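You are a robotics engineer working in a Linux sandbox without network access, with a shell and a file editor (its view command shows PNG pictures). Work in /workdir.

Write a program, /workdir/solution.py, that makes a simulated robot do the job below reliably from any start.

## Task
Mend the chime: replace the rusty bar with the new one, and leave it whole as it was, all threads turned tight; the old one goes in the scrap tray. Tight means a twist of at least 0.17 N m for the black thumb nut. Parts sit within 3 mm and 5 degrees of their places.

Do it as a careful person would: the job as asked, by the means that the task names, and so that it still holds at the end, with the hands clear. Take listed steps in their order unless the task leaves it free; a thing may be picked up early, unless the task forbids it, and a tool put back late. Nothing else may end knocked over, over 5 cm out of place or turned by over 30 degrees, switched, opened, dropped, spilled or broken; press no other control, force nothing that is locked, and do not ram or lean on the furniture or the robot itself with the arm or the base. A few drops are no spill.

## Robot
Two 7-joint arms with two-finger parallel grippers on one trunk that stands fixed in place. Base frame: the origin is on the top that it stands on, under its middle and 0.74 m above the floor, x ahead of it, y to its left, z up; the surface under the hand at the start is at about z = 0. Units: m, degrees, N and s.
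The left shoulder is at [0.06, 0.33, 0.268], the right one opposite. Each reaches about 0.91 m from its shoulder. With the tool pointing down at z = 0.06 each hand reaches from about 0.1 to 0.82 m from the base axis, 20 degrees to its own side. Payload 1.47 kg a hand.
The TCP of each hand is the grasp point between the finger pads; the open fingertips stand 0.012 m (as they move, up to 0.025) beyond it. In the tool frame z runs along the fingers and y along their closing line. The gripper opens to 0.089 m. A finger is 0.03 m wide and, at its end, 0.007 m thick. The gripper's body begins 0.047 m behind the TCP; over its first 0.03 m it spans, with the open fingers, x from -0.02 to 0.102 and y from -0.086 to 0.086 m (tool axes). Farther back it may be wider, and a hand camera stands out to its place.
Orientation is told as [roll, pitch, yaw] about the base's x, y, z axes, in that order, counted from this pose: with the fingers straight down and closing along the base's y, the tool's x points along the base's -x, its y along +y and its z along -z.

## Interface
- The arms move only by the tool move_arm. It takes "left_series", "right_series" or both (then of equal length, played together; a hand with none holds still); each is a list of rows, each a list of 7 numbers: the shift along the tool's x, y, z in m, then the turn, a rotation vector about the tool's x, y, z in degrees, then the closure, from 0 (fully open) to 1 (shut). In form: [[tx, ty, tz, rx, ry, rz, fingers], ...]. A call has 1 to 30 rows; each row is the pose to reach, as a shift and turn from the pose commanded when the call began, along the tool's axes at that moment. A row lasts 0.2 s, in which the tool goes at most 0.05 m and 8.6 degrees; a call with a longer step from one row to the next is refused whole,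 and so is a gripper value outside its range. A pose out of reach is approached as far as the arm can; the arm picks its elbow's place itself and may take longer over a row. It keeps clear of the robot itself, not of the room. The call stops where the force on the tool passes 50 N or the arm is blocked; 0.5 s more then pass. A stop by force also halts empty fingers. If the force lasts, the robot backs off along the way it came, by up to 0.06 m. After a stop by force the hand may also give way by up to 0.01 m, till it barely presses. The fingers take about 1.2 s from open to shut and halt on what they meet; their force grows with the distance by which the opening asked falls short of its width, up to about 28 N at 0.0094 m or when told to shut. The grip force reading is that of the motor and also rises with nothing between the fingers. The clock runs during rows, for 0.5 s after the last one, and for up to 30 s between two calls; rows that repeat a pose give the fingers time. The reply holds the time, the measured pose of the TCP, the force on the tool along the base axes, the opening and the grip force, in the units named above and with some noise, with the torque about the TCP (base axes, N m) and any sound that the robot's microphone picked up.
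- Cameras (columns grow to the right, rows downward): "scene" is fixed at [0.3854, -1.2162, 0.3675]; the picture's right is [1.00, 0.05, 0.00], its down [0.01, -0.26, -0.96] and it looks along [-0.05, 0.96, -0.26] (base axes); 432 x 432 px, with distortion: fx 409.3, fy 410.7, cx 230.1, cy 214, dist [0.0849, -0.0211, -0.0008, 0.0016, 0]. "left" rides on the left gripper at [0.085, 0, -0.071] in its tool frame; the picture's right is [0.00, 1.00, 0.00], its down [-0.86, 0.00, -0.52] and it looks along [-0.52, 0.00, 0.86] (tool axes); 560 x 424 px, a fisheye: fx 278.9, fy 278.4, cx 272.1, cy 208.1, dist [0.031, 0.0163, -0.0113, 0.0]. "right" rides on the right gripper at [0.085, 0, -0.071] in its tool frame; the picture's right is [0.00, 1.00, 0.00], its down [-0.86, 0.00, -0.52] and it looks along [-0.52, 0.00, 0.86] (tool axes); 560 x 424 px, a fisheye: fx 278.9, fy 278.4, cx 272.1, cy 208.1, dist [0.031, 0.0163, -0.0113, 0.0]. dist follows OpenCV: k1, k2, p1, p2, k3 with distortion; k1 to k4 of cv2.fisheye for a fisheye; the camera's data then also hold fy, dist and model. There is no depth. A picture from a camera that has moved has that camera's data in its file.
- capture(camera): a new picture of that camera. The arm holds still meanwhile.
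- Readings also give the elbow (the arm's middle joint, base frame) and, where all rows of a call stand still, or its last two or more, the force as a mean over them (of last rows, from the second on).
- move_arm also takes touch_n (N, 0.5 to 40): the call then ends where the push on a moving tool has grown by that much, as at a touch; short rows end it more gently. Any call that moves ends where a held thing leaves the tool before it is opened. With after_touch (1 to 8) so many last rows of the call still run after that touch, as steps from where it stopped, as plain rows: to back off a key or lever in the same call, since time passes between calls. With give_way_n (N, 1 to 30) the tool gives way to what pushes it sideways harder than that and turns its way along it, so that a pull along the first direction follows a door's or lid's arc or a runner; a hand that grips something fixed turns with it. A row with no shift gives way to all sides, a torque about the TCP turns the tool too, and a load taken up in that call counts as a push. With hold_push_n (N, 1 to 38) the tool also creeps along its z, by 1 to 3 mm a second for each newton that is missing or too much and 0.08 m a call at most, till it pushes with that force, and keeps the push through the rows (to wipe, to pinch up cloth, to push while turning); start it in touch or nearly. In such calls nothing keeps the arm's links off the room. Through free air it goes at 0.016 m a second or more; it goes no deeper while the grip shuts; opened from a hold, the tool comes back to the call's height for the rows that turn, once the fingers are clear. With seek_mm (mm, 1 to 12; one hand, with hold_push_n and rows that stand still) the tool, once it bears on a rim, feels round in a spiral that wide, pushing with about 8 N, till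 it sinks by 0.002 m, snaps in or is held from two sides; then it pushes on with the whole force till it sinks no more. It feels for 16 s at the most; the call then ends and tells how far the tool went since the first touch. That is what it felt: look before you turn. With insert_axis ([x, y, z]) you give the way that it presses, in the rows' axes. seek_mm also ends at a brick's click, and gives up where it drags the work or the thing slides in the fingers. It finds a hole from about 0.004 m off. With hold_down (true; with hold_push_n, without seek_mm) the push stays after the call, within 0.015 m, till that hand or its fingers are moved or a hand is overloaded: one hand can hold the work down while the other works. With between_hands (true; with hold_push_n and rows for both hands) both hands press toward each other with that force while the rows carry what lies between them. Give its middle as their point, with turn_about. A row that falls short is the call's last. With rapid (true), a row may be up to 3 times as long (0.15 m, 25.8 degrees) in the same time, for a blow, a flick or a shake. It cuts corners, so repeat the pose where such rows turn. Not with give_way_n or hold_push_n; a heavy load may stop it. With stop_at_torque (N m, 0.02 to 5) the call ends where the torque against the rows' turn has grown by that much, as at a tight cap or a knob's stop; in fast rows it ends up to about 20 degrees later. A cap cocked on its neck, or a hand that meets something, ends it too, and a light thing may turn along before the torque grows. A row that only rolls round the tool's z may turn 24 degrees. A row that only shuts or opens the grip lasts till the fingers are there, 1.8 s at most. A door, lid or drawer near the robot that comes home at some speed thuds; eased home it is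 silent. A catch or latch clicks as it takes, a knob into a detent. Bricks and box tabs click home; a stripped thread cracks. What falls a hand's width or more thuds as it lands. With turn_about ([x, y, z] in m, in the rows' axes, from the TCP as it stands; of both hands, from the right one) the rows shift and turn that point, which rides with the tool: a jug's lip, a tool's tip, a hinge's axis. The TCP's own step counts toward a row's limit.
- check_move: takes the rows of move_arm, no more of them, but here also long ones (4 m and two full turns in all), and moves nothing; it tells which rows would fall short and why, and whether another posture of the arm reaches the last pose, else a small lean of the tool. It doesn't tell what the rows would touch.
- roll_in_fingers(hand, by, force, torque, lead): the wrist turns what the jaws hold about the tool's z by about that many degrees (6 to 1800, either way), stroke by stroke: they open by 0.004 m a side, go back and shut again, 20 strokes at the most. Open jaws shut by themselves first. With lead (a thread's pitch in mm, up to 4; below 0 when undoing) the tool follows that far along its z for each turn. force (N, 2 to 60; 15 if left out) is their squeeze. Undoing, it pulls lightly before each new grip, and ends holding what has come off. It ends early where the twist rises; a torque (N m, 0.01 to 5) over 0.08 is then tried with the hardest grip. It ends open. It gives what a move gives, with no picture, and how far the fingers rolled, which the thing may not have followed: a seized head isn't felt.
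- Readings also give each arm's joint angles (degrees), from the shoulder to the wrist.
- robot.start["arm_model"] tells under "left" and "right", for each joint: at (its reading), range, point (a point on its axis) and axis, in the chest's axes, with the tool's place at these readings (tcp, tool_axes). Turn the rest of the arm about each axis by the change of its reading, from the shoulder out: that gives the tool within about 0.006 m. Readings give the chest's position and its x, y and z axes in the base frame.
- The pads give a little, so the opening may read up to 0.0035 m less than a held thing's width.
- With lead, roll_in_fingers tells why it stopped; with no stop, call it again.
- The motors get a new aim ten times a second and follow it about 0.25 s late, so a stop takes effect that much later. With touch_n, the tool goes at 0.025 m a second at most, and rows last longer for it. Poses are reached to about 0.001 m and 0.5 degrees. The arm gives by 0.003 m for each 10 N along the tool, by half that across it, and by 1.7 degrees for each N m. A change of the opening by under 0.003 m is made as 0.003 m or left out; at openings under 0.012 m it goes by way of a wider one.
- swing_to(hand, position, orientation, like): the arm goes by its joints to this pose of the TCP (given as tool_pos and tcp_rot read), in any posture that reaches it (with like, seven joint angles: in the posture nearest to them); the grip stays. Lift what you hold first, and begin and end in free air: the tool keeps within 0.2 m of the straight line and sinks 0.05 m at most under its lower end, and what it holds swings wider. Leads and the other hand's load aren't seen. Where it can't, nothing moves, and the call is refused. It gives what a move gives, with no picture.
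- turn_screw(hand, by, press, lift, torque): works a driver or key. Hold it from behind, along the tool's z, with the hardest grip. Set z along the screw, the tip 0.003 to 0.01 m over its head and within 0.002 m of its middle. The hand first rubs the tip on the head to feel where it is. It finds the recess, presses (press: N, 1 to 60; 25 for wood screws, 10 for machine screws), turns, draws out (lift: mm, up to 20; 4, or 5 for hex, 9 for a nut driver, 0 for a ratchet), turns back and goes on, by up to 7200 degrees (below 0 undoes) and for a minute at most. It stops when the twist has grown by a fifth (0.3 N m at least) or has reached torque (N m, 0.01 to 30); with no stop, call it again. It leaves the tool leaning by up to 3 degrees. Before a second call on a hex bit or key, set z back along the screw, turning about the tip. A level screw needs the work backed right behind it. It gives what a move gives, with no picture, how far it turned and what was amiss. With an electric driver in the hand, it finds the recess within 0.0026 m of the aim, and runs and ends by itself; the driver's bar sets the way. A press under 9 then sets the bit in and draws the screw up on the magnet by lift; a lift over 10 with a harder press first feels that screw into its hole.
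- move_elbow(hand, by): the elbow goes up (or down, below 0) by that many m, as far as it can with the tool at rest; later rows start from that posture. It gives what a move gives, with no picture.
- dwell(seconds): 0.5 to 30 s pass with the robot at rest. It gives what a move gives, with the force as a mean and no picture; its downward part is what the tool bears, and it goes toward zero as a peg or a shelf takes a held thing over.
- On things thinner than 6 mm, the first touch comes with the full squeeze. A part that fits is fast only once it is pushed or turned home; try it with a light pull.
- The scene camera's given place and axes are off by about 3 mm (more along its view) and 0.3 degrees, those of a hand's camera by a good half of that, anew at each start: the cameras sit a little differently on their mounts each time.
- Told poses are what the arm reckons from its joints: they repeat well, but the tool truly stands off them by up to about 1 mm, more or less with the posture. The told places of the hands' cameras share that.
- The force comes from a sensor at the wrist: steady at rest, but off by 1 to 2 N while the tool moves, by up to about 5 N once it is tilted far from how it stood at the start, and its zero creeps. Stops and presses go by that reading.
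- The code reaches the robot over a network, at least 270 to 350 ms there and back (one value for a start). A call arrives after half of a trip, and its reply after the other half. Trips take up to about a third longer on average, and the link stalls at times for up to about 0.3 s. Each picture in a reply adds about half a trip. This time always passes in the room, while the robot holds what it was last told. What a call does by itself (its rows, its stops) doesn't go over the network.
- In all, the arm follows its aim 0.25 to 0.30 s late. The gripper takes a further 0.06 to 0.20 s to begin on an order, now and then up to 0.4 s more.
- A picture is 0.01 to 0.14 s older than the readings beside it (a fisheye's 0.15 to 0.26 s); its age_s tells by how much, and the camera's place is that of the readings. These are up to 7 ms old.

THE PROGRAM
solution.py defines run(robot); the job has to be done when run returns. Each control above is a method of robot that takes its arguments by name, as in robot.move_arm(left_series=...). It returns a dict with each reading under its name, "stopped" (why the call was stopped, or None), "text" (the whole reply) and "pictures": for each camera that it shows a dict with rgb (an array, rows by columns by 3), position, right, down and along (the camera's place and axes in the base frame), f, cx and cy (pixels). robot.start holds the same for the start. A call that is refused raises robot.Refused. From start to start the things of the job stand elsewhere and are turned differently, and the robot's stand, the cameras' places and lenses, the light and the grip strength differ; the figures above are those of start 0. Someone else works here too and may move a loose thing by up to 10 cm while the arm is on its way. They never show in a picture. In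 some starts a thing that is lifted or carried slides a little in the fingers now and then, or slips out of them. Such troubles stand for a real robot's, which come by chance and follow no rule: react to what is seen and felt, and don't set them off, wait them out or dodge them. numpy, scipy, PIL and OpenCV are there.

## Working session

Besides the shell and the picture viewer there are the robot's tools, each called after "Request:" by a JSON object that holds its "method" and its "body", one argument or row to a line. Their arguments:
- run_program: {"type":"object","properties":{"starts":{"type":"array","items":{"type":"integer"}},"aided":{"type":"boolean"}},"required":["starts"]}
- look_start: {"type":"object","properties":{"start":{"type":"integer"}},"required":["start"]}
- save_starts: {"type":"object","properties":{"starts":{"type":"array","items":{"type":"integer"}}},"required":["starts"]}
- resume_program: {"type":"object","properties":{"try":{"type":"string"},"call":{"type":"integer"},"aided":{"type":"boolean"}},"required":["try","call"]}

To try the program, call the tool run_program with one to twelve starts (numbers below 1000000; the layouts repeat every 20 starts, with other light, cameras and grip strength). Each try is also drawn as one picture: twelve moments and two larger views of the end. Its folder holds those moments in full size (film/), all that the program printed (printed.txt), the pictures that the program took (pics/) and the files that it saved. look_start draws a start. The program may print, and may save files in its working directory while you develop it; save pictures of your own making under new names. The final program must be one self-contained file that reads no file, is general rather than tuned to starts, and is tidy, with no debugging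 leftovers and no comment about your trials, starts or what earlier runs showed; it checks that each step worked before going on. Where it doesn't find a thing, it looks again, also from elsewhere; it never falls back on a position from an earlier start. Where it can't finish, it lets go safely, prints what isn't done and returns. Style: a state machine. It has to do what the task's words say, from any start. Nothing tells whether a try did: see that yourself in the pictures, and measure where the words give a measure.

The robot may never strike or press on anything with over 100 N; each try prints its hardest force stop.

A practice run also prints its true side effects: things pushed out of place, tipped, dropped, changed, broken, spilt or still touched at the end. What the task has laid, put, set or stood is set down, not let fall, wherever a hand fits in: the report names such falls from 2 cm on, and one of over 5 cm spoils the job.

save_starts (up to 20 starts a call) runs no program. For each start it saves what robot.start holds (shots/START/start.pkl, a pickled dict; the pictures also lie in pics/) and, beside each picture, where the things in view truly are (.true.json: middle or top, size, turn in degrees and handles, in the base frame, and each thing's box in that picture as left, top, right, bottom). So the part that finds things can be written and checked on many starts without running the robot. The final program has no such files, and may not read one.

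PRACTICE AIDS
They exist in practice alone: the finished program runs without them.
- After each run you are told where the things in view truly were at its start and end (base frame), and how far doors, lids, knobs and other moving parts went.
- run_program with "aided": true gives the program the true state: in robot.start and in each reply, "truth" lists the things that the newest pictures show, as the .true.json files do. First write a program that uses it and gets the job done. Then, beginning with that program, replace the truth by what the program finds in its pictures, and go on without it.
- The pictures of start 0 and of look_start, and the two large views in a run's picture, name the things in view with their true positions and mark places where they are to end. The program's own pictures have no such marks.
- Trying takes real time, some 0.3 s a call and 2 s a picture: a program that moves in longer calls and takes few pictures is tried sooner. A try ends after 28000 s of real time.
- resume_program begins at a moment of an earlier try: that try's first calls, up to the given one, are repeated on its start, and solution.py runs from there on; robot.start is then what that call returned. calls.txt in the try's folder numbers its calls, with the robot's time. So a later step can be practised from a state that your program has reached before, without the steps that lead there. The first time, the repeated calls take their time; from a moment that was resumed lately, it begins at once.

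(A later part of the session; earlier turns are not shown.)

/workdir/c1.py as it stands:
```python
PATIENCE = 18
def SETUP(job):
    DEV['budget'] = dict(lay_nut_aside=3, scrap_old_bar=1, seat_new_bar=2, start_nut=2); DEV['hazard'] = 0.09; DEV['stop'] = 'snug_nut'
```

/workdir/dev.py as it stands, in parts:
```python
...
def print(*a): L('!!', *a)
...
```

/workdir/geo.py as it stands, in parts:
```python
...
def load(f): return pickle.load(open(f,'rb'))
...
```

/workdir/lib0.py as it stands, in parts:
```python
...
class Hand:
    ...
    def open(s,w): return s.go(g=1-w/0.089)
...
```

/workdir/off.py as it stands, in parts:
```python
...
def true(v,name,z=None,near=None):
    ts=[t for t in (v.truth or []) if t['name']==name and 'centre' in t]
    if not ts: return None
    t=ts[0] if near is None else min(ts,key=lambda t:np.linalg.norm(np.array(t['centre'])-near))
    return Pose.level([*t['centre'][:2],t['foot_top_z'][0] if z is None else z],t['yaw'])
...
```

View /workdir/tmp/a.png

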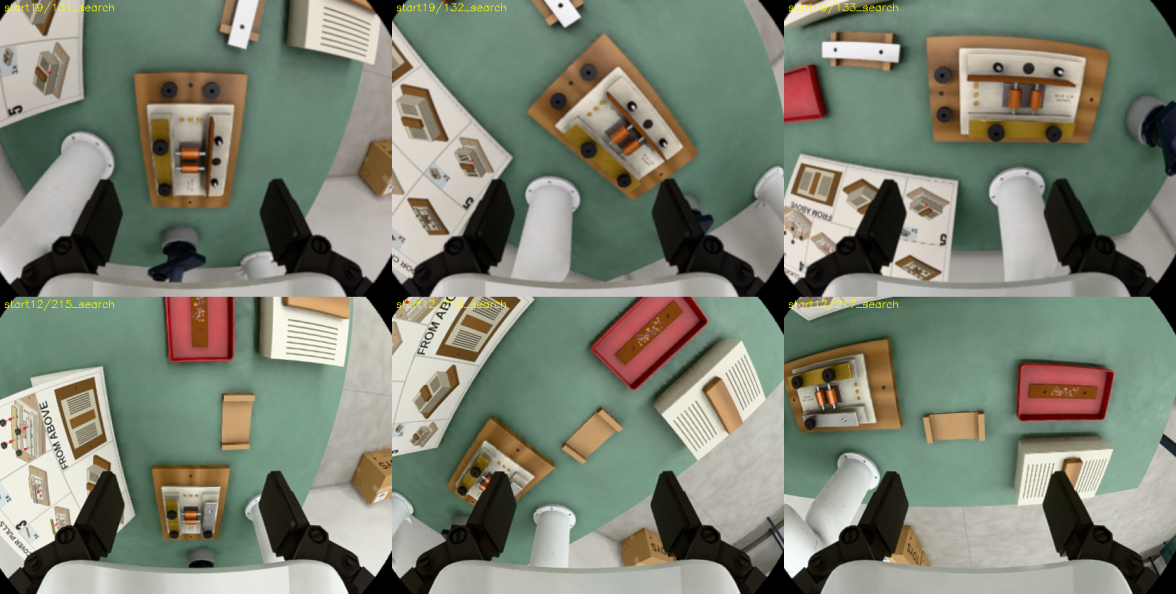

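```bash
cd /workdir && for s in 0 3 5 7; do awk '/== scrap_old_bar/,/== start_nut/' runs/027_start$s/log.txt | grep -E '^  [.*]' | awk '{gsub(/[][,]/," "); if ($5<15 && $7<112) print}' | sed -E 's/.* J +//' | awk '{printf "%s/%s ",$3,$4}'; echo; done; python3 - <<'E'
import json
for t in json.load(open('/workdir/shots/0/pics/000_right.true.json')) if isinstance(json.load(open('/workdir/shots/0/pics/000_right.true.json')),list) else json.load(open('/workdir/shots/0/pics/000_right.true.json'))['things']:
    print(t['name'],t.get('size'))
E
grep -h ' locate' runs/031_start12/log.txt | tail -8 | cut -c1-110;  grep -h ' locate' runs/031_start0/log.txt | sed -n 4,9p | cut -c1-110
```

```text
-52/177 -55/179 -69/181 -69/181 -65/180 -59/178 -58/178 -58/178 -58/178 -58/178 -58/178 -61/179 -62/179 -62/179 -62/179 -62/179 -61/179 -61/179 -61/179 -67/181 -69/180 -69/180 
-53/177 -55/178 -55/178 -69/181 -69/181 -65/179 -59/178 -55/179 -55/179 -55/179 -55/179 -55/179 -55/179 -59/180 -59/180 -59/180 -59/180 -58/180 -59/180 -58/180 -59/180 -69/180 -69/180 -69/180 
-52/177 -55/179 -71/181 -71/181 -66/179 -61/178 -55/179 -55/179 -59/180 -58/180 -71/181 -71/180 -71/180 
-53/177 -56/178 -68/181 -68/181 -64/180 -59/178 -58/178 -58/178 -58/178 -62/179 -62/179 -62/179 -62/179 -62/179 -62/179 -62/179 -69/181 -69/181 -69/181 
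new bar [0.152, 0.028, 0.004]
chime cover [0.209, 0.151, 0.078]
scrap tray [0.19, 0.1]
leaflet [0.42, 0.193, 0.265]
card rest [0.12, 0.06, 0.017]
scrap tray [0.2, 0.11, 0.025]
door chime base [0.3, 0.18, 0.061]
 #238 locate thumb nut 126 0.60 thumb nut [ 533.8 -123.9   -2.3] yaw -86.4 tilt 112.0 axis 93 err [ 214.3 -468
 #244 locate thumb nut None
 #247 locate thumb nut 124 0.58 thumb nut [ 473.4 -123.2    0.6] yaw -91.1 tilt 119.2 axis 92 err [ 173.4 -424
 #253 locate thumb nut None
 #256 locate thumb nut 124 0.58 thumb nut [ 460.6 -124.2    0.5] yaw -97.4 tilt 119.0 axis 92 err [ 164.0 -415
 #262 locate thumb nut None
 #265 locate thumb nut None
 #268 locate thumb nut 124 0.58 thumb nut [ 612.0 -122.0   -5.5] yaw -86.6 tilt 113.4 axis 92 err [ 269.1 -524
 #68 locate thumb nut 112 0.62 thumb nut [ -4.4 -23.4  33.4] yaw -4.2 tilt 33.6 axis 5 err [-0.9 -2.5 -1.8] ya
 #75 locate thumb nut 100 0.57 thumb nut [  7.0 -14.5  47.1] yaw 59.4 tilt 115.4 axis -125 err [ 2.0 -2.7  1.9
 #82 locate thumb nut 100 0.58 thumb nut [  2.1 -22.1  28.4] yaw -178.7 tilt 18.9 axis -157 err [-2.2 -2.4 -5.
 #89 locate thumb nut 102 0.57 thumb nut [  4.5 -23.6  32.5] yaw -179.6 tilt 29.4 axis 169 err [-1.3 -2.8 -2.3
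 #96 locate thumb nut 102 0.58 thumb nut [ -4.7 -23.0  34.2] yaw 1.2 tilt 36.7 axis 0 err [-1.8 -2.6 -1.2] yaw
 #103 locate thumb nut 107 0.60 thumb nut [  4.4 -22.8  31.8] yaw -175.4 tilt 25.1 axis -172 err [-1.4 -3.4 -2
```

```bash
cd /workdir && ls && wc -l head.py see.py shapes.py arm.py job.py dev.py c1.py && cat head.py && cat arm.py
```

```text
__pycache__
a2.py
aided1.py
arm.py
build.sh
c1.py
c2.py
col.py
dev.py
e1.py
e2.py
ed.py
geo.py
head.py
job.py
kin.py
lib0.py
lib1.py
mk.sh
mont.py
off.py
p1.py
p10.py
p2.py
p3.py
p4.py
p5.py
p6.py
p7.py
p8.py
p9.py
pics
pk.py
q1.py
q2.py
q3.py
q4.py
q5.py
rep.py
res.sh
runs
see.py
shapes.py
short.py
shots
slides.py
solution.py
start0
t1.py
t10.py
t11.py
t12.py
t13.py
t14.py
t15.py
t16.py
t17.py
t18.py
t19.py
t2.py
t20.py
t21.py
t22.py
t23.py
t24.py
t3.py
t4.py
t5.py
t6.py
t7.py
t8.py
t9.py
tmp
vers
   78 head.py
  319 see.py
  111 shapes.py
  192 arm.py
  626 job.py
  109 dev.py
    3 c1.py
 1438 total
import math
from collections import Counter, namedtuple
from contextlib import suppress

import cv2
import numpy as np
from scipy.spatial.transform import Rotation

UP = np.array([0.0, 0.0, 1.0])
FLAT = np.array([1.0, 1.0, 0.0])


# ---------------------------------------------------------------- geometry

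def wrap(degrees, period=360.0):
    return (degrees + period / 2) % period - period / 2


def bearing(vector):
    return math.degrees(math.atan2(vector[1], vector[0]))


def toward(degrees):
    return np.array([math.cos(math.radians(degrees)), math.sin(math.radians(degrees)), 0.0])


def span(vector):
    """Length of a vector as seen from above."""
    return math.hypot(vector[0], vector[1])


def at_height(point, z):
    return np.array([point[0], point[1], z])


class Pose:
    """A place p and axes R (as columns) in the base frame."""

    def __init__(self, p, R):
        self.p, self.R = np.array(p, float), np.array(R, float)

    @staticmethod
    def level(p, yaw):
        return Pose(p, Rotation.from_euler("z", yaw, degrees=True).as_matrix())

    @property
    def yaw(self):
        return bearing(self.R[:, 0])

    @property
    def tilt(self):
        return math.degrees(math.atan2(span(self.R[:, 2]), self.R[2, 2]))

    def out(self, points):
        return self.p + np.asarray(points, float) @ self.R.T

    def into(self, points):
        return (np.asarray(points, float) - self.p) @ self.R

    def then(self, local):
        return Pose(self.out(local.p), self.R @ local.R)

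    def sees(self, other):
        return Pose(self.into(other.p), self.R.T @ other.R)

    def inverse(self):
        return Pose(-self.p @ self.R, self.R.T)

    def shifted(self, shift):
        return Pose(self.p + shift, self.R)

    def nudged(self, change):
        """Shifted and turned (rotation vector, radians) along its own axes."""
        return Pose(self.out(change[:3]), self.R @ cv2.Rodrigues(np.array(change[3:], float))[0])

    def facing(self, yaw):
        """The same pose of a thing that is alike at both ends, with its x nearest to this yaw."""
        return self if abs(wrap(self.yaw - yaw)) <= 90 else Pose(self.p, self.R * [-1, -1, 1])


# ---------------------------------------------------------------- the arms

class Setback(Exception):
    """A step did not work out; it may be tried again."""


WIDE, SAFE_HEIGHT = 0.089, 0.33
DOWN = np.diag([1.0, -1.0, -1.0])
READ_AXES = np.diag([-1.0, 1.0, -1.0])


def hand(point, heading, lean=0.0):
    """A tool pose with the fingers down, the camera side toward heading and dipped by lean."""
    return Pose(point, Rotation.from_euler("yz", [lean, heading], degrees=True).as_matrix() @ DOWN)


def heading_and_tilt(R):
    axis = np.cross(-UP, R[:, 2])
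    tilt = axis / max(np.linalg.norm(axis), 1e-9) * math.atan2(np.linalg.norm(axis), -R[2, 2])
    return bearing(Rotation.from_rotvec(-tilt).apply(R[:, 0])), tilt


def angle_of(R):
    return math.degrees(Rotation.from_matrix(R).magnitude())


class Item:
    """A loose thing and where it was last; once it is lost it may lie anywhere near, any way up."""

    def __init__(self, thing, pose):
        self.thing, self.pose = thing, pose
        self.lost, self.misses = False, 0

    @property
    def corners(self):
        return self.pose.out(corners(self.thing.shape))

    @property
    def foot(self):
        return self.corners[:, 2].min()

    @property
    def top(self):
        return self.corners[:, 2].max()

    @property
    def middle(self):
        return self.pose.out(self.thing.shape[0].middle)


class Arm:
    def __init__(self, robot, name):
        self.robot, self.name = robot, name
        self.sense = 1 if name == "left" else -1
        self.shoulder = np.array([0.06, 0.33 * self.sense, 0.0])
        self.mount = np.zeros(6)  # how the camera truly sits, against its told place
        self.bias = np.zeros(3)   # from the told place of the tool to the one that the pictures go by
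        self.load, self.hold = None, None  # the item in the fingers and its pose in the tool's frame
        self.closure = 0.0
        self.reply = robot.start
        self.aim = self.tool

    def read(self, key):
        return self.reply[f"{self.name}_{key}"]

    @property
    def tool(self):
        axes = Rotation.from_euler("xyz", self.read("tcp_rot"), degrees=True).as_matrix() @ READ_AXES
        return Pose(self.bias + self.read("tool_pos"), axes)

    @property
    def heading(self):
        return heading_and_tilt(self.aim.R)[0]

    @property
    def lean(self):
        return math.degrees(math.asin(-self.aim.R[2, 0]))

    def look(self):
        picture = self.robot.capture(camera=self.name)["pictures"][self.name]
        view = View(picture, self.mount, self.read("grip_width"))
        drift = 0.3 * (view.tool.p - self.tool.p)
        self.bias, self.aim = self.bias + drift, self.aim.shifted(drift)
        return view

    def check_load(self):
        if self.load:
            item, item.pose = self.load, self.tool.then(self.hold)
            if "left the tool" in self.reply["text"] or self.read("grip_width") < 0.4 * item.thing.grip.width:
                self.load, item.lost = None, True
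                raise Setback(f"the {item.thing.name} slipped from the fingers")

    def play(self, poses, closure=None, **options):
        """Runs through the poses; False where a touch or a twist ended that early."""
        self.closure = self.closure if closure is None else closure
        while poses:
            steps = [self.aim.sees(pose) for pose in poses[:30]]
            count = next((k for k, step in enumerate(steps) if angle_of(step.R) > 160), len(steps))
            rows = [[*map(float, step.p), *map(float, Rotation.from_matrix(step.R).as_rotvec(degrees=True)),
                     self.closure] for step in steps[:count]]
            self.reply = self.robot.move_arm(**{f"{self.name}_series": rows}, **options)
            goal, poses = poses[count - 1], poses[count:]
            stopped, short = self.reply["stopped"], "out of reach" in self.reply["text"]
            self.aim = self.tool if stopped or short or "hold_push_n" in options else goal
            self.check_load()
            if stopped and options:
                return False
            miss = self.tool.sees(goal)
            if stopped or (short and (poses or np.linalg.norm(miss.p) > 0.005 or angle_of(miss.R) > 2)):
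                raise Setback(f"the {self.name} arm fell short: {stopped or 'out of reach'}")
        return True

    def move(self, goal, width=None, step=0.035, rest=0, **options):
        """Goes straight to a pose, turning the way round that keeps the wrist within its range."""
        (first, first_tilt), (last, last_tilt) = heading_and_tilt(self.aim.R), heading_and_tilt(goal.R)
        swept = wrap(bearing(goal.p - self.shoulder) - bearing(self.aim.p - self.shoulder))
        wrist = self.sense * self.read("joint angles")[6] - swept
        spin = wrap(last - first + wrist) - wrist
        turn = abs(spin) + math.degrees(np.linalg.norm(last_tilt - first_tilt))
        count = max(1, math.ceil(max(np.linalg.norm(goal.p - self.aim.p) / step, turn / 7.5)))
        poses = [Pose(self.aim.p + k * (goal.p - self.aim.p),
                      Rotation.from_rotvec(first_tilt + k * (last_tilt - first_tilt)).as_matrix()
                      @ hand(UP, first + k * spin).R) for k in np.arange(1, count + 1) / count]
        return self.play(poses + poses[-1:] * rest, None if width is None else 1 - width / WIDE, **options)

    def go(self, point, heading=None, **options):
        return self.move(hand(point, self.heading if heading is None else heading), **options)

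    def shift(self, shift, **options):
        return self.move(self.aim.shifted(shift), **options)

    def rise(self, height, **options):
        if self.aim.p[2] < height - 0.002:
            self.shift(UP * (height - self.aim.p[2]), **options)

    def settle(self, goal, within=0.0006):
        """Goes to a pose and takes out the play of the joints."""
        if np.linalg.norm(goal.p - self.tool.p) > 0.004 or angle_of(self.tool.sees(goal).R) > 3:
            self.move(goal, rest=1)
        for _ in range(4):
            miss = self.tool.sees(goal)
            if span(miss.p) < within and abs(miss.p[2]) < 0.0015 and angle_of(miss.R) < 0.4:
                break
            self.move(self.aim.nudged(0.7 * np.append(miss.p, Rotation.from_matrix(miss.R).as_rotvec())), rest=1)

    def feel(self, shift, force, step=0.0015):
        """Feels its way along a shift; True where something stops it twice at the same place."""
        goal, stop = self.aim.shifted(shift), None
        for _ in range(5):
            if self.move(goal, step=step, rest=1, touch_n=force):
                return False
            if stop is not None and abs(self.tool.p[2] - stop) < 0.001:
                break
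            stop = self.tool.p[2]
        return True

    def in_reach(self, point):
        """The nearest point at this height that the hand gets to with its fingers down."""
        reach, way = math.sqrt(0.649 ** 2 - point[2] ** 2) + 0.056, (point - self.shoulder) * FLAT
        return point + way * (np.clip(span(way), 0.165, reach) / span(way) - 1)

    def raise_elbow(self):
        self.reply = self.robot.move_elbow(hand=self.name, by=0.2)
        self.aim = self.tool

    def take(self, item):
        """Notes that the shut fingers hold this item, midway between them."""
        hold = self.tool.sees(item.pose)
        self.load, self.hold = item, Pose(hold.p * [1, 0, 1], hold.R)

    def fingers(self, width):
        self.load = None
        self.play([self.aim], 1 - width / WIDE)

    def carrying(self, pose):
        """The tool pose that brings the load to this pose."""
        return pose.then(self.hold.inverse())

    def roll(self, **options):
        """Turns a nut stroke by stroke; tells why that stopped, or None."""
        self.reply = self.robot.roll_in_fingers(hand=self.name, **options)
        self.aim = self.tool
        self.closure = 1.0 if self.read("grasp_force") > 5 else max(0.0, 1 - self.read("grip_width") / WIDE)
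        return self.reply["stopped"]

    def swing(self, pose, like):
        angles = Rotation.from_matrix(pose.R @ READ_AXES).as_euler("xyz", degrees=True)
        self.reply = self.robot.swing_to(hand=self.name, position=[*map(float, pose.p - self.bias)],
                                         orientation=[*map(float, angles)], like=[*map(float, like)])
        self.aim = self.tool
```

```bash
cd /workdir && cat job.py
```

```text
# ---------------------------------------------------------------- moving about the work

TRAVEL, HOVER, OVER_TABLE = 0.175, 0.04, 0.042
GATE = (0.23, -0.03, 0.0)  # in the chime's frame: the near arm comes and goes by this point
LEDGE_U, TIPPING_U, LEDGE_V = 0.125, 0.135, 0.032  # where the nuts are kept on the board
FINGERS = np.array([(x, side * y, z) for x in (-0.016, -0.008, 0.0, 0.008, 0.016) for side in (-1, 1)
                    for y, z in ((0.018, 0.0235), (0.027, 0.0235), (0.018, 0.008), (0.031, 0.008))])
PATIENCE = 12  # how often one state may be entered


class Workplace:
    """What is known of the things on the table, and the skills that all steps share.

    The arm whose shoulder stands next to the chime is called near, the other far.
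    Only one of them works at a time while the other keeps out of its way.
    """

    def __init__(self, robot):
        self.arms = Arm(robot, "left"), Arm(robot, "right")
        self.near = self.far = self.worker = self.parked = None
        self.chime = self.cover = self.tray = self.old_bar = self.new_bar = self.cover_spot = None
        self.side = 1       # the sign of the chime's v toward the far arm
        self.mend_v = None  # the v of the bar to be replaced
        self.loose_nuts = []
        self.fast_nuts = {(u, v) for u in (-STUD_U, STUD_U) for v in (-BAR_V, BAR_V)}

    def point(self, u, v, z):
        return self.chime.pose.out([u, v, z])

    def heading(self, angle):
        """A heading counted from the chime's outer end toward the far arm."""
        return self.chime.pose.yaw + self.side * angle

    def rest_far(self):
        rest = self.far.shoulder + 0.3 * toward(self.heading(0)) + UP * SAFE_HEIGHT
        self.travel(self.far, rest, self.heading(0), width=WIDE)

    def park_near(self):
        """Swings the near arm's shoulder round, since it bulges toward the chime."""
        outward = bearing(self.cover_spot.pose.p - self.near.shoulder)
        pose = hand(self.near.shoulder + 0.475 * toward(outward) + UP * 0.36, outward)
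        self.travel(self.near, pose.p, outward, width=WIDE)
        first = -self.near.sense * outward
        self.near.swing(pose, like=[-140, 0, first + 140, 90, 0, 90, 0])
        self.parked = pose, [first, 0, 0, 90, 0, 90, 0]

    def use(self, arm):
        if arm is not self.worker:
            if arm is self.far:
                self.park_near()
            else:
                self.rest_far()
                if self.parked:
                    self.near.swing(*self.parked)
                    self.parked = None
            self.worker = arm
        return arm

    def over_chime(self, point, radius=0.1):
        return span(point - self.chime.pose.p) < radius

    def travel(self, arm, point, heading, **options):
        """Takes the empty hand up, across and down."""
        arm.rise(TRAVEL)
        if arm is self.near:
            gate, by_gate = self.point(*GATE), self.over_chime(point) != self.over_chime(arm.aim.p)
        else:  # the far hand has room to rise and to turn round only over the middle of the chime
            gate = self.chime.pose.p
            by_gate = (point[2] > 0.3) != (arm.aim.p[2] > 0.3) \
                or (point[2] < 0.3 and abs(wrap(heading - arm.heading)) > 90)
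        if by_gate:
            arm.go(at_height(gate, arm.aim.p[2]), heading if arm is self.near else None)
            arm.go(at_height(gate, max(point[2], TRAVEL)), heading)
        if point[2] > arm.aim.p[2] + 0.002:
            arm.go(arm.in_reach(at_height(arm.aim.p, point[2])))
        elif point[2] < arm.aim.p[2] - 0.002:
            arm.go(at_height(point, arm.aim.p[2]), heading, **options)
        arm.go(point, heading, rest=1, **options)

    def carry(self, arm, goal):
        """Takes the load to over a level pose, as low as the things on the way allow."""
        stops = [Pose.level(arm.load.pose.p, arm.load.pose.yaw), goal]
        inside = [self.over_chime(stop.p) for stop in stops]
        if inside[0] != inside[1]:
            gate = GATE if arm is self.near else (LEDGE_U, self.mend_v, 0.0)
            stops.insert(1, Pose.level(self.point(*gate), stops[inside[1] and arm is self.near].yaw))
        for first, last in zip(stops, stops[1:]):
            high = self.over_chime(first.p, 0.21) or self.over_chime(last.p, 0.21)
            height = arm.load.thing.grip.clear if high else OVER_TABLE
            arm.shift(UP * (height - arm.load.foot), step=0.012, rest=1)
            self.look(arm)
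            arm.move(arm.carrying(Pose(at_height(last.p, height), last.R)), step=0.02, rest=1)

    def look(self, arm):
        """Takes a picture, notes how the load sits in the fingers and masks it."""
        view = arm.look()
        if arm.load:
            thing = arm.load.thing
            found = max((fit([view], thing.shape, view.tool.then(arm.hold.shifted(UP * slide)),
                             thing.grip.play, (6, 3, 2), view.tool.R) for slide in (0.0, 0.004, 0.008)),
                        key=lambda found: found.share)
            if found.sound:
                arm.hold = view.tool.sees(found.pose)
            arm.load.pose = view.tool.then(arm.hold)
            view.mask(arm.load.corners)
        return view

    def mask_twins(self, view, item):
        """Keeps the other nuts out of the search for one."""
        if item.thing is NUT:
            for nut in self.loose_nuts:
                if nut is not item:
                    view.mask(nut.corners, margin=0)
            for u, v in self.fast_nuts:
                view.mask(self.point(u, v, SEAT + BAR_THICK) + corners(NUT.shape), margin=0)

    def sight(self, view, item, radius=0.13):
        """Updates an item from a picture; False where it does not show."""
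        thing, guess = item.thing, item.pose
        level = guess.tilt < 4
        if level:
            guess = Pose.level(guess.p * (FLAT if item in (self.chime, self.tray) else 1), guess.yaw)
        self.mask_twins(view, item)
        found = fit([view], thing.shape, guess, thing.play)
        if level and not (found.sound and found.share > 0.75):
            other = recognise([view], thing, guess.p, radius, guess.p[2])
            found = other if other and (other.share > found.share or not found.sound) else found
        if found.sound:
            item.pose = found.pose.facing(guess.yaw) if level else found.pose
        return found.sound

    def look_from(self, arm, point, heading):
        self.travel(arm, arm.in_reach(point), heading, width=WIDE)
        return self.look(arm)

    def find(self, arm, item, heading):
        """Looks for an item from over its last place; for a large one also from higher up."""
        for height, turn in ((TRAVEL, 0), (0.28, 0), (0.28, 40), (0.28, -40)):
            if self.sight(self.look_from(arm, at_height(item.pose.p, height), heading + turn), item):
                return
            if item.thing.grip:
                item.lost = True
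                break
        raise Setback(f"the {item.thing.name} is not where it was left")

    def look_round(self, item, point):
        """Pictures from three sides of a point, kept toward the chime's centre line, where there is room."""
        u, v, z = self.chime.pose.into(point)
        arm, views = self.use(self.near) if u > 0.2 else self.worker, []
        for angle in (0, 45, 90) if abs(wrap(arm.heading - self.heading(0))) < 45 else (90, 45, 0):
            place = self.point(u + 0.04 * toward(angle)[0], v - np.clip(v, -0.06, 0.06), z)
            views.append(self.look_from(arm, place, self.heading(angle)))
            self.mask_twins(views[-1], item)
        return views

    def search(self, item):
        """Finds a lost item near its last place or along the table, then works out how it lies."""
        for point in (at_height(item.middle, item.top + 0.17),
                      *(self.point(u, 0.0, 0.29) for u in (0.3, 0.5, 0.1, -0.05))):
            found = locate(self.look_round(item, point), item.thing, point, 0.25)
            if found:
                item.pose = found.pose
                views = self.look_round(item, at_height(item.middle, max(item.top + 0.08, 0.115)))
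                found = refit(views, item.thing, found.pose)
                item.pose = found.pose if found.sound else item.pose
                item.lost = item.thing is NUT and item.pose.tilt > 15
                return
        raise Setback(f"the {item.thing.name} is not to be seen")

    def calibrate(self, arm, u, angles):
        """Finds the chime and the camera's true seat from pictures at several headings."""
        views = []
        for angle in angles:
            self.travel(arm, self.point(u, 0.0, 0.19), self.heading(angle), width=WIDE)
            views.append(self.look(arm))
        self.sight(views[-1], self.chime)
        guess = Pose.level(self.chime.pose.p * FLAT, self.chime.pose.yaw)
        found = fit(views, self.chime.thing.shape, guess, ON_TABLE, calibrate=True)
        if not found.sound:
            raise Setback("the pictures of the chime do not agree")
        self.chime.pose = found.pose

    def clashes(self, tool):
        """How many points of the fingers, opened for a nut, would lie inside the chime."""
        points = self.chime.pose.into(tool.out(FINGERS))
        return sum(part.holds(points).sum() for part in self.chime.thing.shape)

    def grip_pose(self, item, heading, lean):
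        """The tool pose that takes an item as it lies, heading as near to the given way as it allows.

        After repeated misses it is another one.
        """
        grip, turns = item.thing.grip, (0, 30, -30, 60, -60, 90)
        if item.thing is NUT:
            if 15 < item.pose.tilt < 165:
                heading, turns = heading + wrap(bearing(item.pose.R[:, 2]) - heading, 180), (0, 90)
            point = at_height(item.middle, item.foot + grip.height + 0.00012 * abs(lean))
            poses = [min((hand(point + (slide + 0.0001 * lean) * toward(heading + turn), heading + turn, lean)
                          for slide in (0.0, 0.004, -0.004, 0.008, -0.008)), key=self.clashes) for turn in turns]
            return sorted(poses, key=self.clashes)[item.misses // 2 % len(poses)]
        item.pose = item.pose.facing(heading - self.side * grip.across)
        pose = item.pose.then(hand(UP * grip.height, self.side * grip.across))
        pose = pose.shifted(pose.R[:, 0] * grip.length * (0, 0, 0.25, -0.25, 0.4, -0.4)[item.misses % 6])
        heading, tilt = heading_and_tilt(pose.R)
        tilt *= min(1.0, 0.5 / (np.linalg.norm(tilt) + 1e-9))
        return Pose(pose.p, Rotation.from_rotvec(tilt).as_matrix() @ hand(UP, heading).R)

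    def grasp(self, arm, item, heading, lean=0.0):
        """Takes hold of an item that has just been found, and looks out for it on the way."""
        grip, name, seen = item.thing.grip, item.thing.name, item.pose.p
        goal = self.grip_pose(item, heading, lean)
        self.travel(arm, goal.out(-UP * HOVER), bearing(goal.R[:, 0]), width=grip.opening)
        in_sight = self.sight(self.look(arm), item) or item.thing is NUT  # a nut is easily hidden
        if not in_sight or span(item.pose.p - seen) > 0.01:
            raise Setback(f"the {name} is no longer where it was")
        goal, seen = self.grip_pose(item, heading, lean), item.pose.p
        arm.settle(Pose(goal.out(-UP * 0.75 * HOVER), goal.R), 0.001)
        if arm.feel(goal.R[:, 2] * arm.tool.into(goal.p)[2], 4, step=0.005) \
                and arm.tool.into(goal.p)[2] > 0.0075:
            item.lost, item.misses = True, item.misses + 1
            raise Setback(f"something keeps the fingers from the {name}")
        in_sight = self.sight(self.look(arm), item) or item.thing is NUT
        if not in_sight or span(item.pose.p - seen) > 0.003:
            raise Setback(f"the {name} is no longer where it was")
        arm.fingers(0.0)
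        if not 0.55 * grip.width < arm.read("grip_width") < 1.2 * grip.width:
            arm.fingers(grip.opening)
            item.lost, item.misses = True, item.misses + 1
            raise Setback(f"the fingers missed the {name}")
        if item.thing is NUT and item.pose.tilt < 15:
            item.pose = Pose.level(item.pose.p, arm.heading)
        item.misses = 0
        arm.take(item)
        self.look(arm)

    def fetch(self, arm, item, heading):
        """Finds an item, takes it and lifts it free, unless it is in the hand; False where it is fast."""
        if arm.load is not item:
            if item.lost:
                self.search(item)
            else:
                self.find(arm, item, heading)
            self.grasp(arm, item, heading)
            if arm.feel(UP * 0.012, 7, step=0.002):
                arm.fingers(item.thing.grip.opening)
        return arm.load is item

    def lower(self, arm, support, place, gap, within=0.0005):
        """Lines the load up over its place on a support and lowers it till it touches.

        Gives the load's pose as seen from that place.
        """
        for _ in range(6):
            goal = support.pose.then(place).shifted(UP * gap)
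            miss = goal.sees(arm.load.pose)
            if span(miss.p) > 0.01:
                self.carry(arm, goal)
            elif span(miss.p) < within and abs(miss.p[2]) < 0.002 and angle_of(miss.R) < 1000 * within:
                break
            else:
                arm.settle(arm.carrying(goal.shifted(UP * max(miss.p[2], 0.0))), 0.7 * within)
                if miss.p[2] > 0.002 and arm.feel(-UP * miss.p[2], 4, step=0.004):
                    arm.shift(UP * 0.01, rest=1)
            view = self.look(arm)
            if support.thing and not self.sight(view, support) and support is self.tray:
                raise Setback("the scrap tray is no longer where it was")
        else:
            if span(miss.p) > 4 * within or miss.p[2] > 0.005:
                raise Setback(f"the {arm.load.thing.name} could not be lined up")
        arm.feel(-UP * (gap + 0.006), 2.5)
        view = self.look(arm)
        if support.thing:
            self.sight(view, support)
        return support.pose.then(place).sees(arm.load.pose)

    def release(self, arm):
        """Lets go, rises and checks by a picture that the item has stayed."""
        item, left = arm.load, arm.load.pose
        arm.fingers(item.thing.grip.opening)
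        arm.shift(UP * 0.05, step=0.015, rest=1)
        item.lost = not self.sight(self.look(arm), item) or span(item.pose.p - left.p) > 0.005
        return not item.lost


# ---------------------------------------------------------------- the state machine

class Job(Workplace):
    """Each state does one step, checks it and returns the state that follows."""

    def __init__(self, robot):
        super().__init__(robot)
        self.to_undo = [STUD_U, -STUD_U]
        self.to_fit = []
        self.to_snug = []

    def find_chime(self):
        for arm in self.arms:
            arm.rise(SAFE_HEIGHT)
        for turn in (0, 60, -60, 120, -120):
            fits = []
< truncated lines 303-335 >
...(cv2.medianBlur(bare.astype(np.uint8), 3), cv2.DIST_C, 3)
        reach = np.linalg.norm(grid - self.near.shoulder, axis=2)
        merit = np.where((u > 0.3) & (reach < 0.66), np.minimum(room, 0.13) - 0.1 * np.abs(reach - 0.48), 0.0)
        if merit.max() < 0.07:
            raise Setback("there is no room to lay the cover down")
        return Pose.level(grid[np.unravel_index(merit.argmax(), merit.shape)] * FLAT, self.heading(0))

    def loosen_cover(self):
        """The near hand holds the board down while the far hand pulls the cover off its catch."""
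        near, far = self.near, self.far
        self.travel(near, self.point(0.26, -0.03 * self.side, 0.2), self.heading(0), width=0.0)
        near.raise_elbow()
        self.calibrate(far, 0.0, (40, 130, 90))
        self.cover = Item(COVER, self.chime.pose.then(Pose.level(UP * LEDGE, 0)))
        held_at = self.cover.pose.p
        near.move(hand(self.point(0.18, 0.0, 0.107), self.heading(0), lean=25))
        near.move(hand(self.point(0.139, 0.0, 0.055), self.heading(0), lean=25), rest=1)
        if not near.feel(-UP * 0.016, 3, step=0.002):
            raise Setback("the hand missed the board")
        near.shift(-UP * 0.004, rest=2)
        self.grasp(far, self.cover, self.heading(90))
        loose, start = False, far.tool.p[2]
        while not loose and span(self.cover.pose.p - held_at) < 0.008 and far.aim.p[2] < start + 0.03:
            far.shift(UP * 0.003, rest=2)
            loose = far.tool.p[2] > start + 0.006 and far.read("ft_force")[2] > -4
        far.feel(-UP * (far.tool.p[2] - start + 0.008), 2.5)
        self.release(far)
        self.rest_far()
        near.shift(UP * 0.03 + 0.01 * toward(self.heading(0)))
        near.go(self.point(0.2, 0.0, 0.19), self.heading(0), width=WIDE)
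        if not loose:
            raise Setback("the cover did not come loose")
        return self.lay_cover_aside

    def lay_cover_aside(self):
        near = self.use(self.near)
        if not self.fetch(near, self.cover, self.heading(90)):
            return self.loosen_cover
        miss = self.lower(near, self.cover_spot, Pose.level(0 * UP, 0), 0.01, within=0.003)
        if miss.p[2] > 0.005:
            raise Setback("the cover does not reach the table")
        self.release(near)
        return self.inspect_chime

    def inspect_chime(self):
        """Tells the rusty bar from the brass one."""
        far = self.use(self.far)
        for angle in (90, 50, 130):
            self.travel(far, self.point(0.0, 0.0, TRAVEL), self.heading(angle))
            view = self.look(far)
            for v in (-BAR_V, BAR_V):
                chime = Item(open_chime(brass_v=-v), self.chime.pose)
                found = recognise([view], chime.thing, chime.pose.p, 0.13)
                if found and abs(wrap(found.pose.yaw - chime.pose.yaw)) < 90:
                    old_bar = Item(OLD_BAR, found.pose.then(Pose.level([0.0, v, SEAT], 0)))
                    if self.sight(view, old_bar, 0.01):
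                        self.chime.thing, self.chime.pose = chime.thing, found.pose
                        self.old_bar, self.mend_v = old_bar, v
                        return self.undo_nut
        raise Setback("the rusty bar is not to be seen")

    def nut_on_stud(self, u, v, heading):
        """Hovers over a stud; gives the foot of the nut on it, or None where there is none."""
        far = self.use(self.far)
        if not self.over_chime(far.aim.p):
            self.find(far, self.chime, self.heading(60))
        self.travel(far, self.point(u, v, 0.115), heading, width=NUT.grip.opening)
        view, before = self.look(far), self.chime.pose.p
        if not self.sight(view, self.chime) or span(self.chime.pose.p - before) > 0.01:
            self.find(far, self.chime, self.heading(60))
            raise Setback("the chime is no longer where it was")
        guess = self.chime.pose.then(Pose.level([u, v, SEAT + BAR_THICK + 0.003], 0))
        found = fit([view], NUT.shape, guess, (0.0003, 0.0003, 0.005, SET, SET, SET), (8, 4, 2))
        return found.pose if found.sound else None

    def undo_nut(self):
        far, u = self.far, self.to_undo[0]
        foot = self.nut_on_stud(u, self.mend_v, self.heading(60))
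        nut = Item(NUT, self.chime.pose.then(Pose.level([u, self.mend_v, STUD_TOP], 0)))
        if foot:
            far.settle(hand(foot.p + UP * NUT.grip.height, self.heading(60)))
            if not any(far.roll(by=-1800, lead=-1.0) for _ in range(6)) or far.read("grasp_force") < 5:
                raise Setback("the thumb nut did not come off")
            nut.pose = Pose.level(at_height(foot.p, far.tool.p[2] - NUT.grip.height), far.heading)
            far.take(nut)
        nut.lost = not foot
        self.loose_nuts.append(nut)
        self.fast_nuts.remove((self.to_undo.pop(0), self.mend_v))
        return self.lay_nut_aside

    def lay_nut_aside(self):
        nut = self.loose_nuts[-1]
        place = Pose.level([LEDGE_U, self.side * (-LEDGE_V if self.to_undo else LEDGE_V), LEDGE], 0)
        if nut.lost:
            return self.recover_nut
        if self.far.load or np.linalg.norm(nut.pose.p - self.point(*place.p)) > 0.01:
            far = self.use(self.far)
            if not self.fetch(far, nut, self.heading(0)):
                raise Setback("the thumb nut is stuck")
            if self.lower(far, self.chime, place, 0.008, within=0.002).p[2] > 0.004:
                raise Setback("the thumb nut does not reach the board")
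            nut.pose = Pose.level(at_height(nut.pose.p, self.point(*place.p)[2]), nut.pose.yaw)
            if not self.release(far):
                raise Setback("the thumb nut did not stay on the board")
        return self.undo_nut if self.to_undo else self.scrap_old_bar

    def recover_nut(self):
        """Finds a fallen nut and, unless the far hand can take it as it is, moves it one step on.

        It is brought to the ledge and laid along the chime; there the near hand, which has room
        to lean, tips it over stroke by stroke until it stands on its neck.
        """
        nut, place = self.loose_nuts[-1], self.point(TIPPING_U, self.side * LEDGE_V, LEDGE)
        if not self.worker.load:
            self.search(nut)
            lies, reached = self.chime.pose.sees(nut.pose), span(nut.middle - self.far.shoulder) < 0.7
            if reached and not nut.lost:
                return self.start_nut if self.to_fit else self.lay_nut_aside
            if span(nut.middle - place) < 0.025 and abs(lies.R[1, 2]) < 0.35:
                self.grasp(self.use(self.near), nut, self.heading(0), lean=-25 if lies.R[0, 2] < -0.3 else 25)
            else:
                inward = self.heading(0) - 30 * np.sign(lies.p[1])
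                self.grasp(self.use(self.far if reached else self.near), nut, inward)
        arm, lean = self.worker, 0.0
        if abs(arm.lean) > 10:
            lean = np.clip(arm.lean - math.copysign(nut.pose.tilt, arm.lean), -50, 25)
        arm.shift(UP * (NUT.grip.clear - nut.foot), step=0.012)
        arm.go(at_height(place, arm.aim.p[2]), self.heading(0), step=0.02)
        goal = hand(arm.aim.p, arm.heading, lean)
        arm.move(goal.shifted((place - goal.then(arm.hold).out(UP * NUT_HEAD)) * FLAT), rest=1)
        if not arm.feel(UP * (place[2] + 0.01 - nut.foot), 3, step=0.005):
            arm.feel(-UP * 0.02, 2.5)
        arm.fingers(NUT.grip.opening)
        arm.shift(UP * 0.07, step=0.015)
        return self.recover_nut

    def in_tray(self, item):
        return (np.abs(self.tray.pose.into(item.corners)) < (0.1, 0.055, 0.02)).all()

    def scrap_old_bar(self):
        near, old_bar = self.use(self.near), self.old_bar
        if old_bar.lost:
            self.search(old_bar)
        elif not near.load:
            self.find(near, self.tray, self.heading(0))
            self.calibrate(near, 0.03, (80, 40, 0))
        if near.load or not self.in_tray(old_bar):
            if not self.fetch(near, old_bar, self.heading(0)):
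                raise Setback("the rusty bar is stuck")
            miss = self.lower(near, self.tray, Pose.level(UP * TRAY_FLOOR, 0), 0.014, within=0.004)
            if miss.p[2] > 0.012 or span(miss.p) > 0.015:
                raise Setback("the rusty bar does not reach the floor of the tray")
            old_bar.pose = Pose.level(at_height(old_bar.pose.p, TRAY_FLOOR), old_bar.pose.yaw)
            if not self.release(near) or not self.in_tray(old_bar):
                raise Setback("the rusty bar does not lie in the tray")
        return self.seat_new_bar

    def seat_new_bar(self):
        near, seat = self.use(self.near), Pose.level([0.0, self.mend_v, SEAT], 0)
        if not self.fetch(near, self.new_bar, self.heading(0)):
            raise Setback("the new bar is stuck")
        if self.lower(near, self.chime, seat, 0.016, within=0.0005).p[2] > 0.005:
            near.shift(UP * 0.008, step=0.004, rest=1)
            raise Setback("the new bar does not go down over the studs")
        self.new_bar.pose = self.chime.pose.then(seat)
        if not self.release(near) or span(self.new_bar.pose.p - self.point(*seat.p)) > 0.0025:
            raise Setback("the new bar does not lie on its seat")
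        self.to_fit = [-STUD_U, STUD_U]
        return self.start_nut

    def start_nut(self):
        """Sets a nut on its stud, gives it a third of a turn and tugs to feel that it has caught."""
        nut, u = self.loose_nuts[-1], self.to_fit[0]
        if nut.lost:
            return self.recover_nut
        far = self.use(self.far)
        if self.fetch(far, nut, self.heading(0)):
            place = Pose.level([u, self.mend_v, STUD_TOP], 60 * self.side + 60)
            self.lower(far, self.chime, place, 0.005, within=0.0005)
            far.play([far.carrying(Pose.level(nut.pose.p, nut.pose.yaw - 8 * k)) for k in range(1, 16)],
                     hold_push_n=4)
            if not far.feel(UP * 0.006, 4, step=0.0007):
                nut.misses += 1
                nut.lost = nut.misses > 2
                raise Setback("the thumb nut has not caught its thread")
            far.fingers(NUT.grip.opening)
        self.loose_nuts.pop()
        self.fast_nuts.add((u, self.mend_v))
        return self.run_nut_down

    def run_nut_down(self):
        far, u = self.far, self.to_fit[0]
        foot = self.nut_on_stud(u, self.mend_v, self.heading(60))
        if not foot:
            self.fast_nuts.remove((u, self.mend_v))
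            self.loose_nuts.append(Item(NUT, Pose.level(self.point(u, self.mend_v, STUD_TOP), 0)))
            self.loose_nuts[-1].lost = True
            return self.start_nut
        far.settle(hand(foot.p + UP * NUT.grip.height, self.heading(60)))
        if not any(far.roll(by=1800, lead=1.0, torque=0.25) for _ in range(5)):
            raise Setback("the thumb nut does not get tight")
        foot = self.nut_on_stud(u, self.mend_v, self.heading(60))
        if not foot or self.chime.pose.into(foot.p)[2] > SEAT + BAR_THICK + 0.002:
            raise Setback("the thumb nut is not down on the bar")
        self.to_fit.pop(0)
        self.to_snug.append((u, self.mend_v))
        if self.to_fit:
            return self.start_nut
        self.to_snug += [(-STUD_U, -self.mend_v), (STUD_U, -self.mend_v)]
        return self.snug_nut

    def snug_nut(self):
        """Turns a nut on in small steps until the wrist feels well over the twist asked for."""
        far, (u, v), twists = self.far, self.to_snug[0], []
        foot = self.nut_on_stud(u, v, self.heading(0) + 15)
        if not foot:
            raise Setback("a thumb nut is not to be seen")
        far.settle(hand(foot.p + UP * NUT.grip.height, self.heading(0) + 15))
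        far.fingers(0.0)
        while len(twists) < 4 or (np.mean(twists[-4:]) < 0.24 and len(twists) < (30 if v == self.mend_v else 9)):
            far.go(far.aim.p, far.heading - 3)
            twists.append(far.read("moment")[2])
        far.fingers(NUT.grip.opening)
        if np.mean(twists[-4:]) < 0.19:
            raise Setback("a thumb nut is not tight")
        self.to_snug.pop(0)
        return self.snug_nut if self.to_snug else self.close_cover

    def close_cover(self):
        near, seat = self.use(self.near), Pose.level(UP * LEDGE, 0)
        if not near.load and not self.cover.lost:
            self.find(near, self.chime, self.heading(90))
        if self.fetch(near, self.cover, self.heading(90)):
            if self.lower(near, self.chime, seat, 0.014, within=0.0007).p[2] > 0.004:
                near.shift(UP * 0.01, step=0.004, rest=1)
                raise Setback("the cover does not go down on the board")
            for push in (10, 16, 22, 28, 34):
                near.play([near.aim] * 8, hold_push_n=push)
                if "snap" in near.reply["text"]:
                    break
            else:
                near.shift(UP * 0.02, step=0.004, rest=1)
                raise Setback("the cover has not snapped on")
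            self.cover.pose = self.chime.pose.then(seat)
            self.release(near)
        if self.cover.lost or span(self.cover.pose.p - self.chime.pose.p) > 0.004:
            raise Setback("the cover does not sit on the board")
        return self.clear_hands

    def clear_hands(self):
        self.travel(self.near, self.point(0.23, 0.0, 0.26), self.heading(0), width=WIDE)

    def back_off(self):
        """After a setback: empty hands rise and open."""
        for arm in self.arms:
            if not arm.load and arm.aim.p[2] < TRAVEL:
                arm.rise(TRAVEL, step=0.015)
                arm.fingers(WIDE)

    def give_up(self):
        """Sets down what is still held and takes the hands away."""
        for arm in self.arms:
            if arm.load:
                opening = arm.load.thing.grip.opening
                arm.feel(-UP * (arm.load.foot + 0.005), 3, step=0.003)
                arm.fingers(opening)
        self.back_off()


def run(robot):
    job = Job(robot)
    stages = [(job.find_chime, "finding the things"), (job.loosen_cover, "taking the cover off"),
              (job.undo_nut, "undoing the thumb nuts"), (job.scrap_old_bar, "scrapping the rusty bar"),
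              (job.seat_new_bar, "seating the new bar"), (job.start_nut, "tightening the thumb nuts"),
              (job.close_cover, "putting the cover on"), (job.clear_hands, "clearing the hands")]
    state, visits = job.find_chime, Counter()
    while state and visits[state] < PATIENCE:
        visits[state] += 1
        if len(stages) > 1 and state == stages[1][0]:
            stages.pop(0)
        try:
            state = state()
        except (Setback, robot.Refused) as trouble:
            print(f"{stages[0][1]}: {trouble}")
            with suppress(Setback, robot.Refused):
                job.back_off()
    if state:
        with suppress(Setback, robot.Refused):
            job.give_up()
        print(f"Not done: {', '.join(words for _, words in stages)}.")
    else:
        print("The chime is mended.")
```

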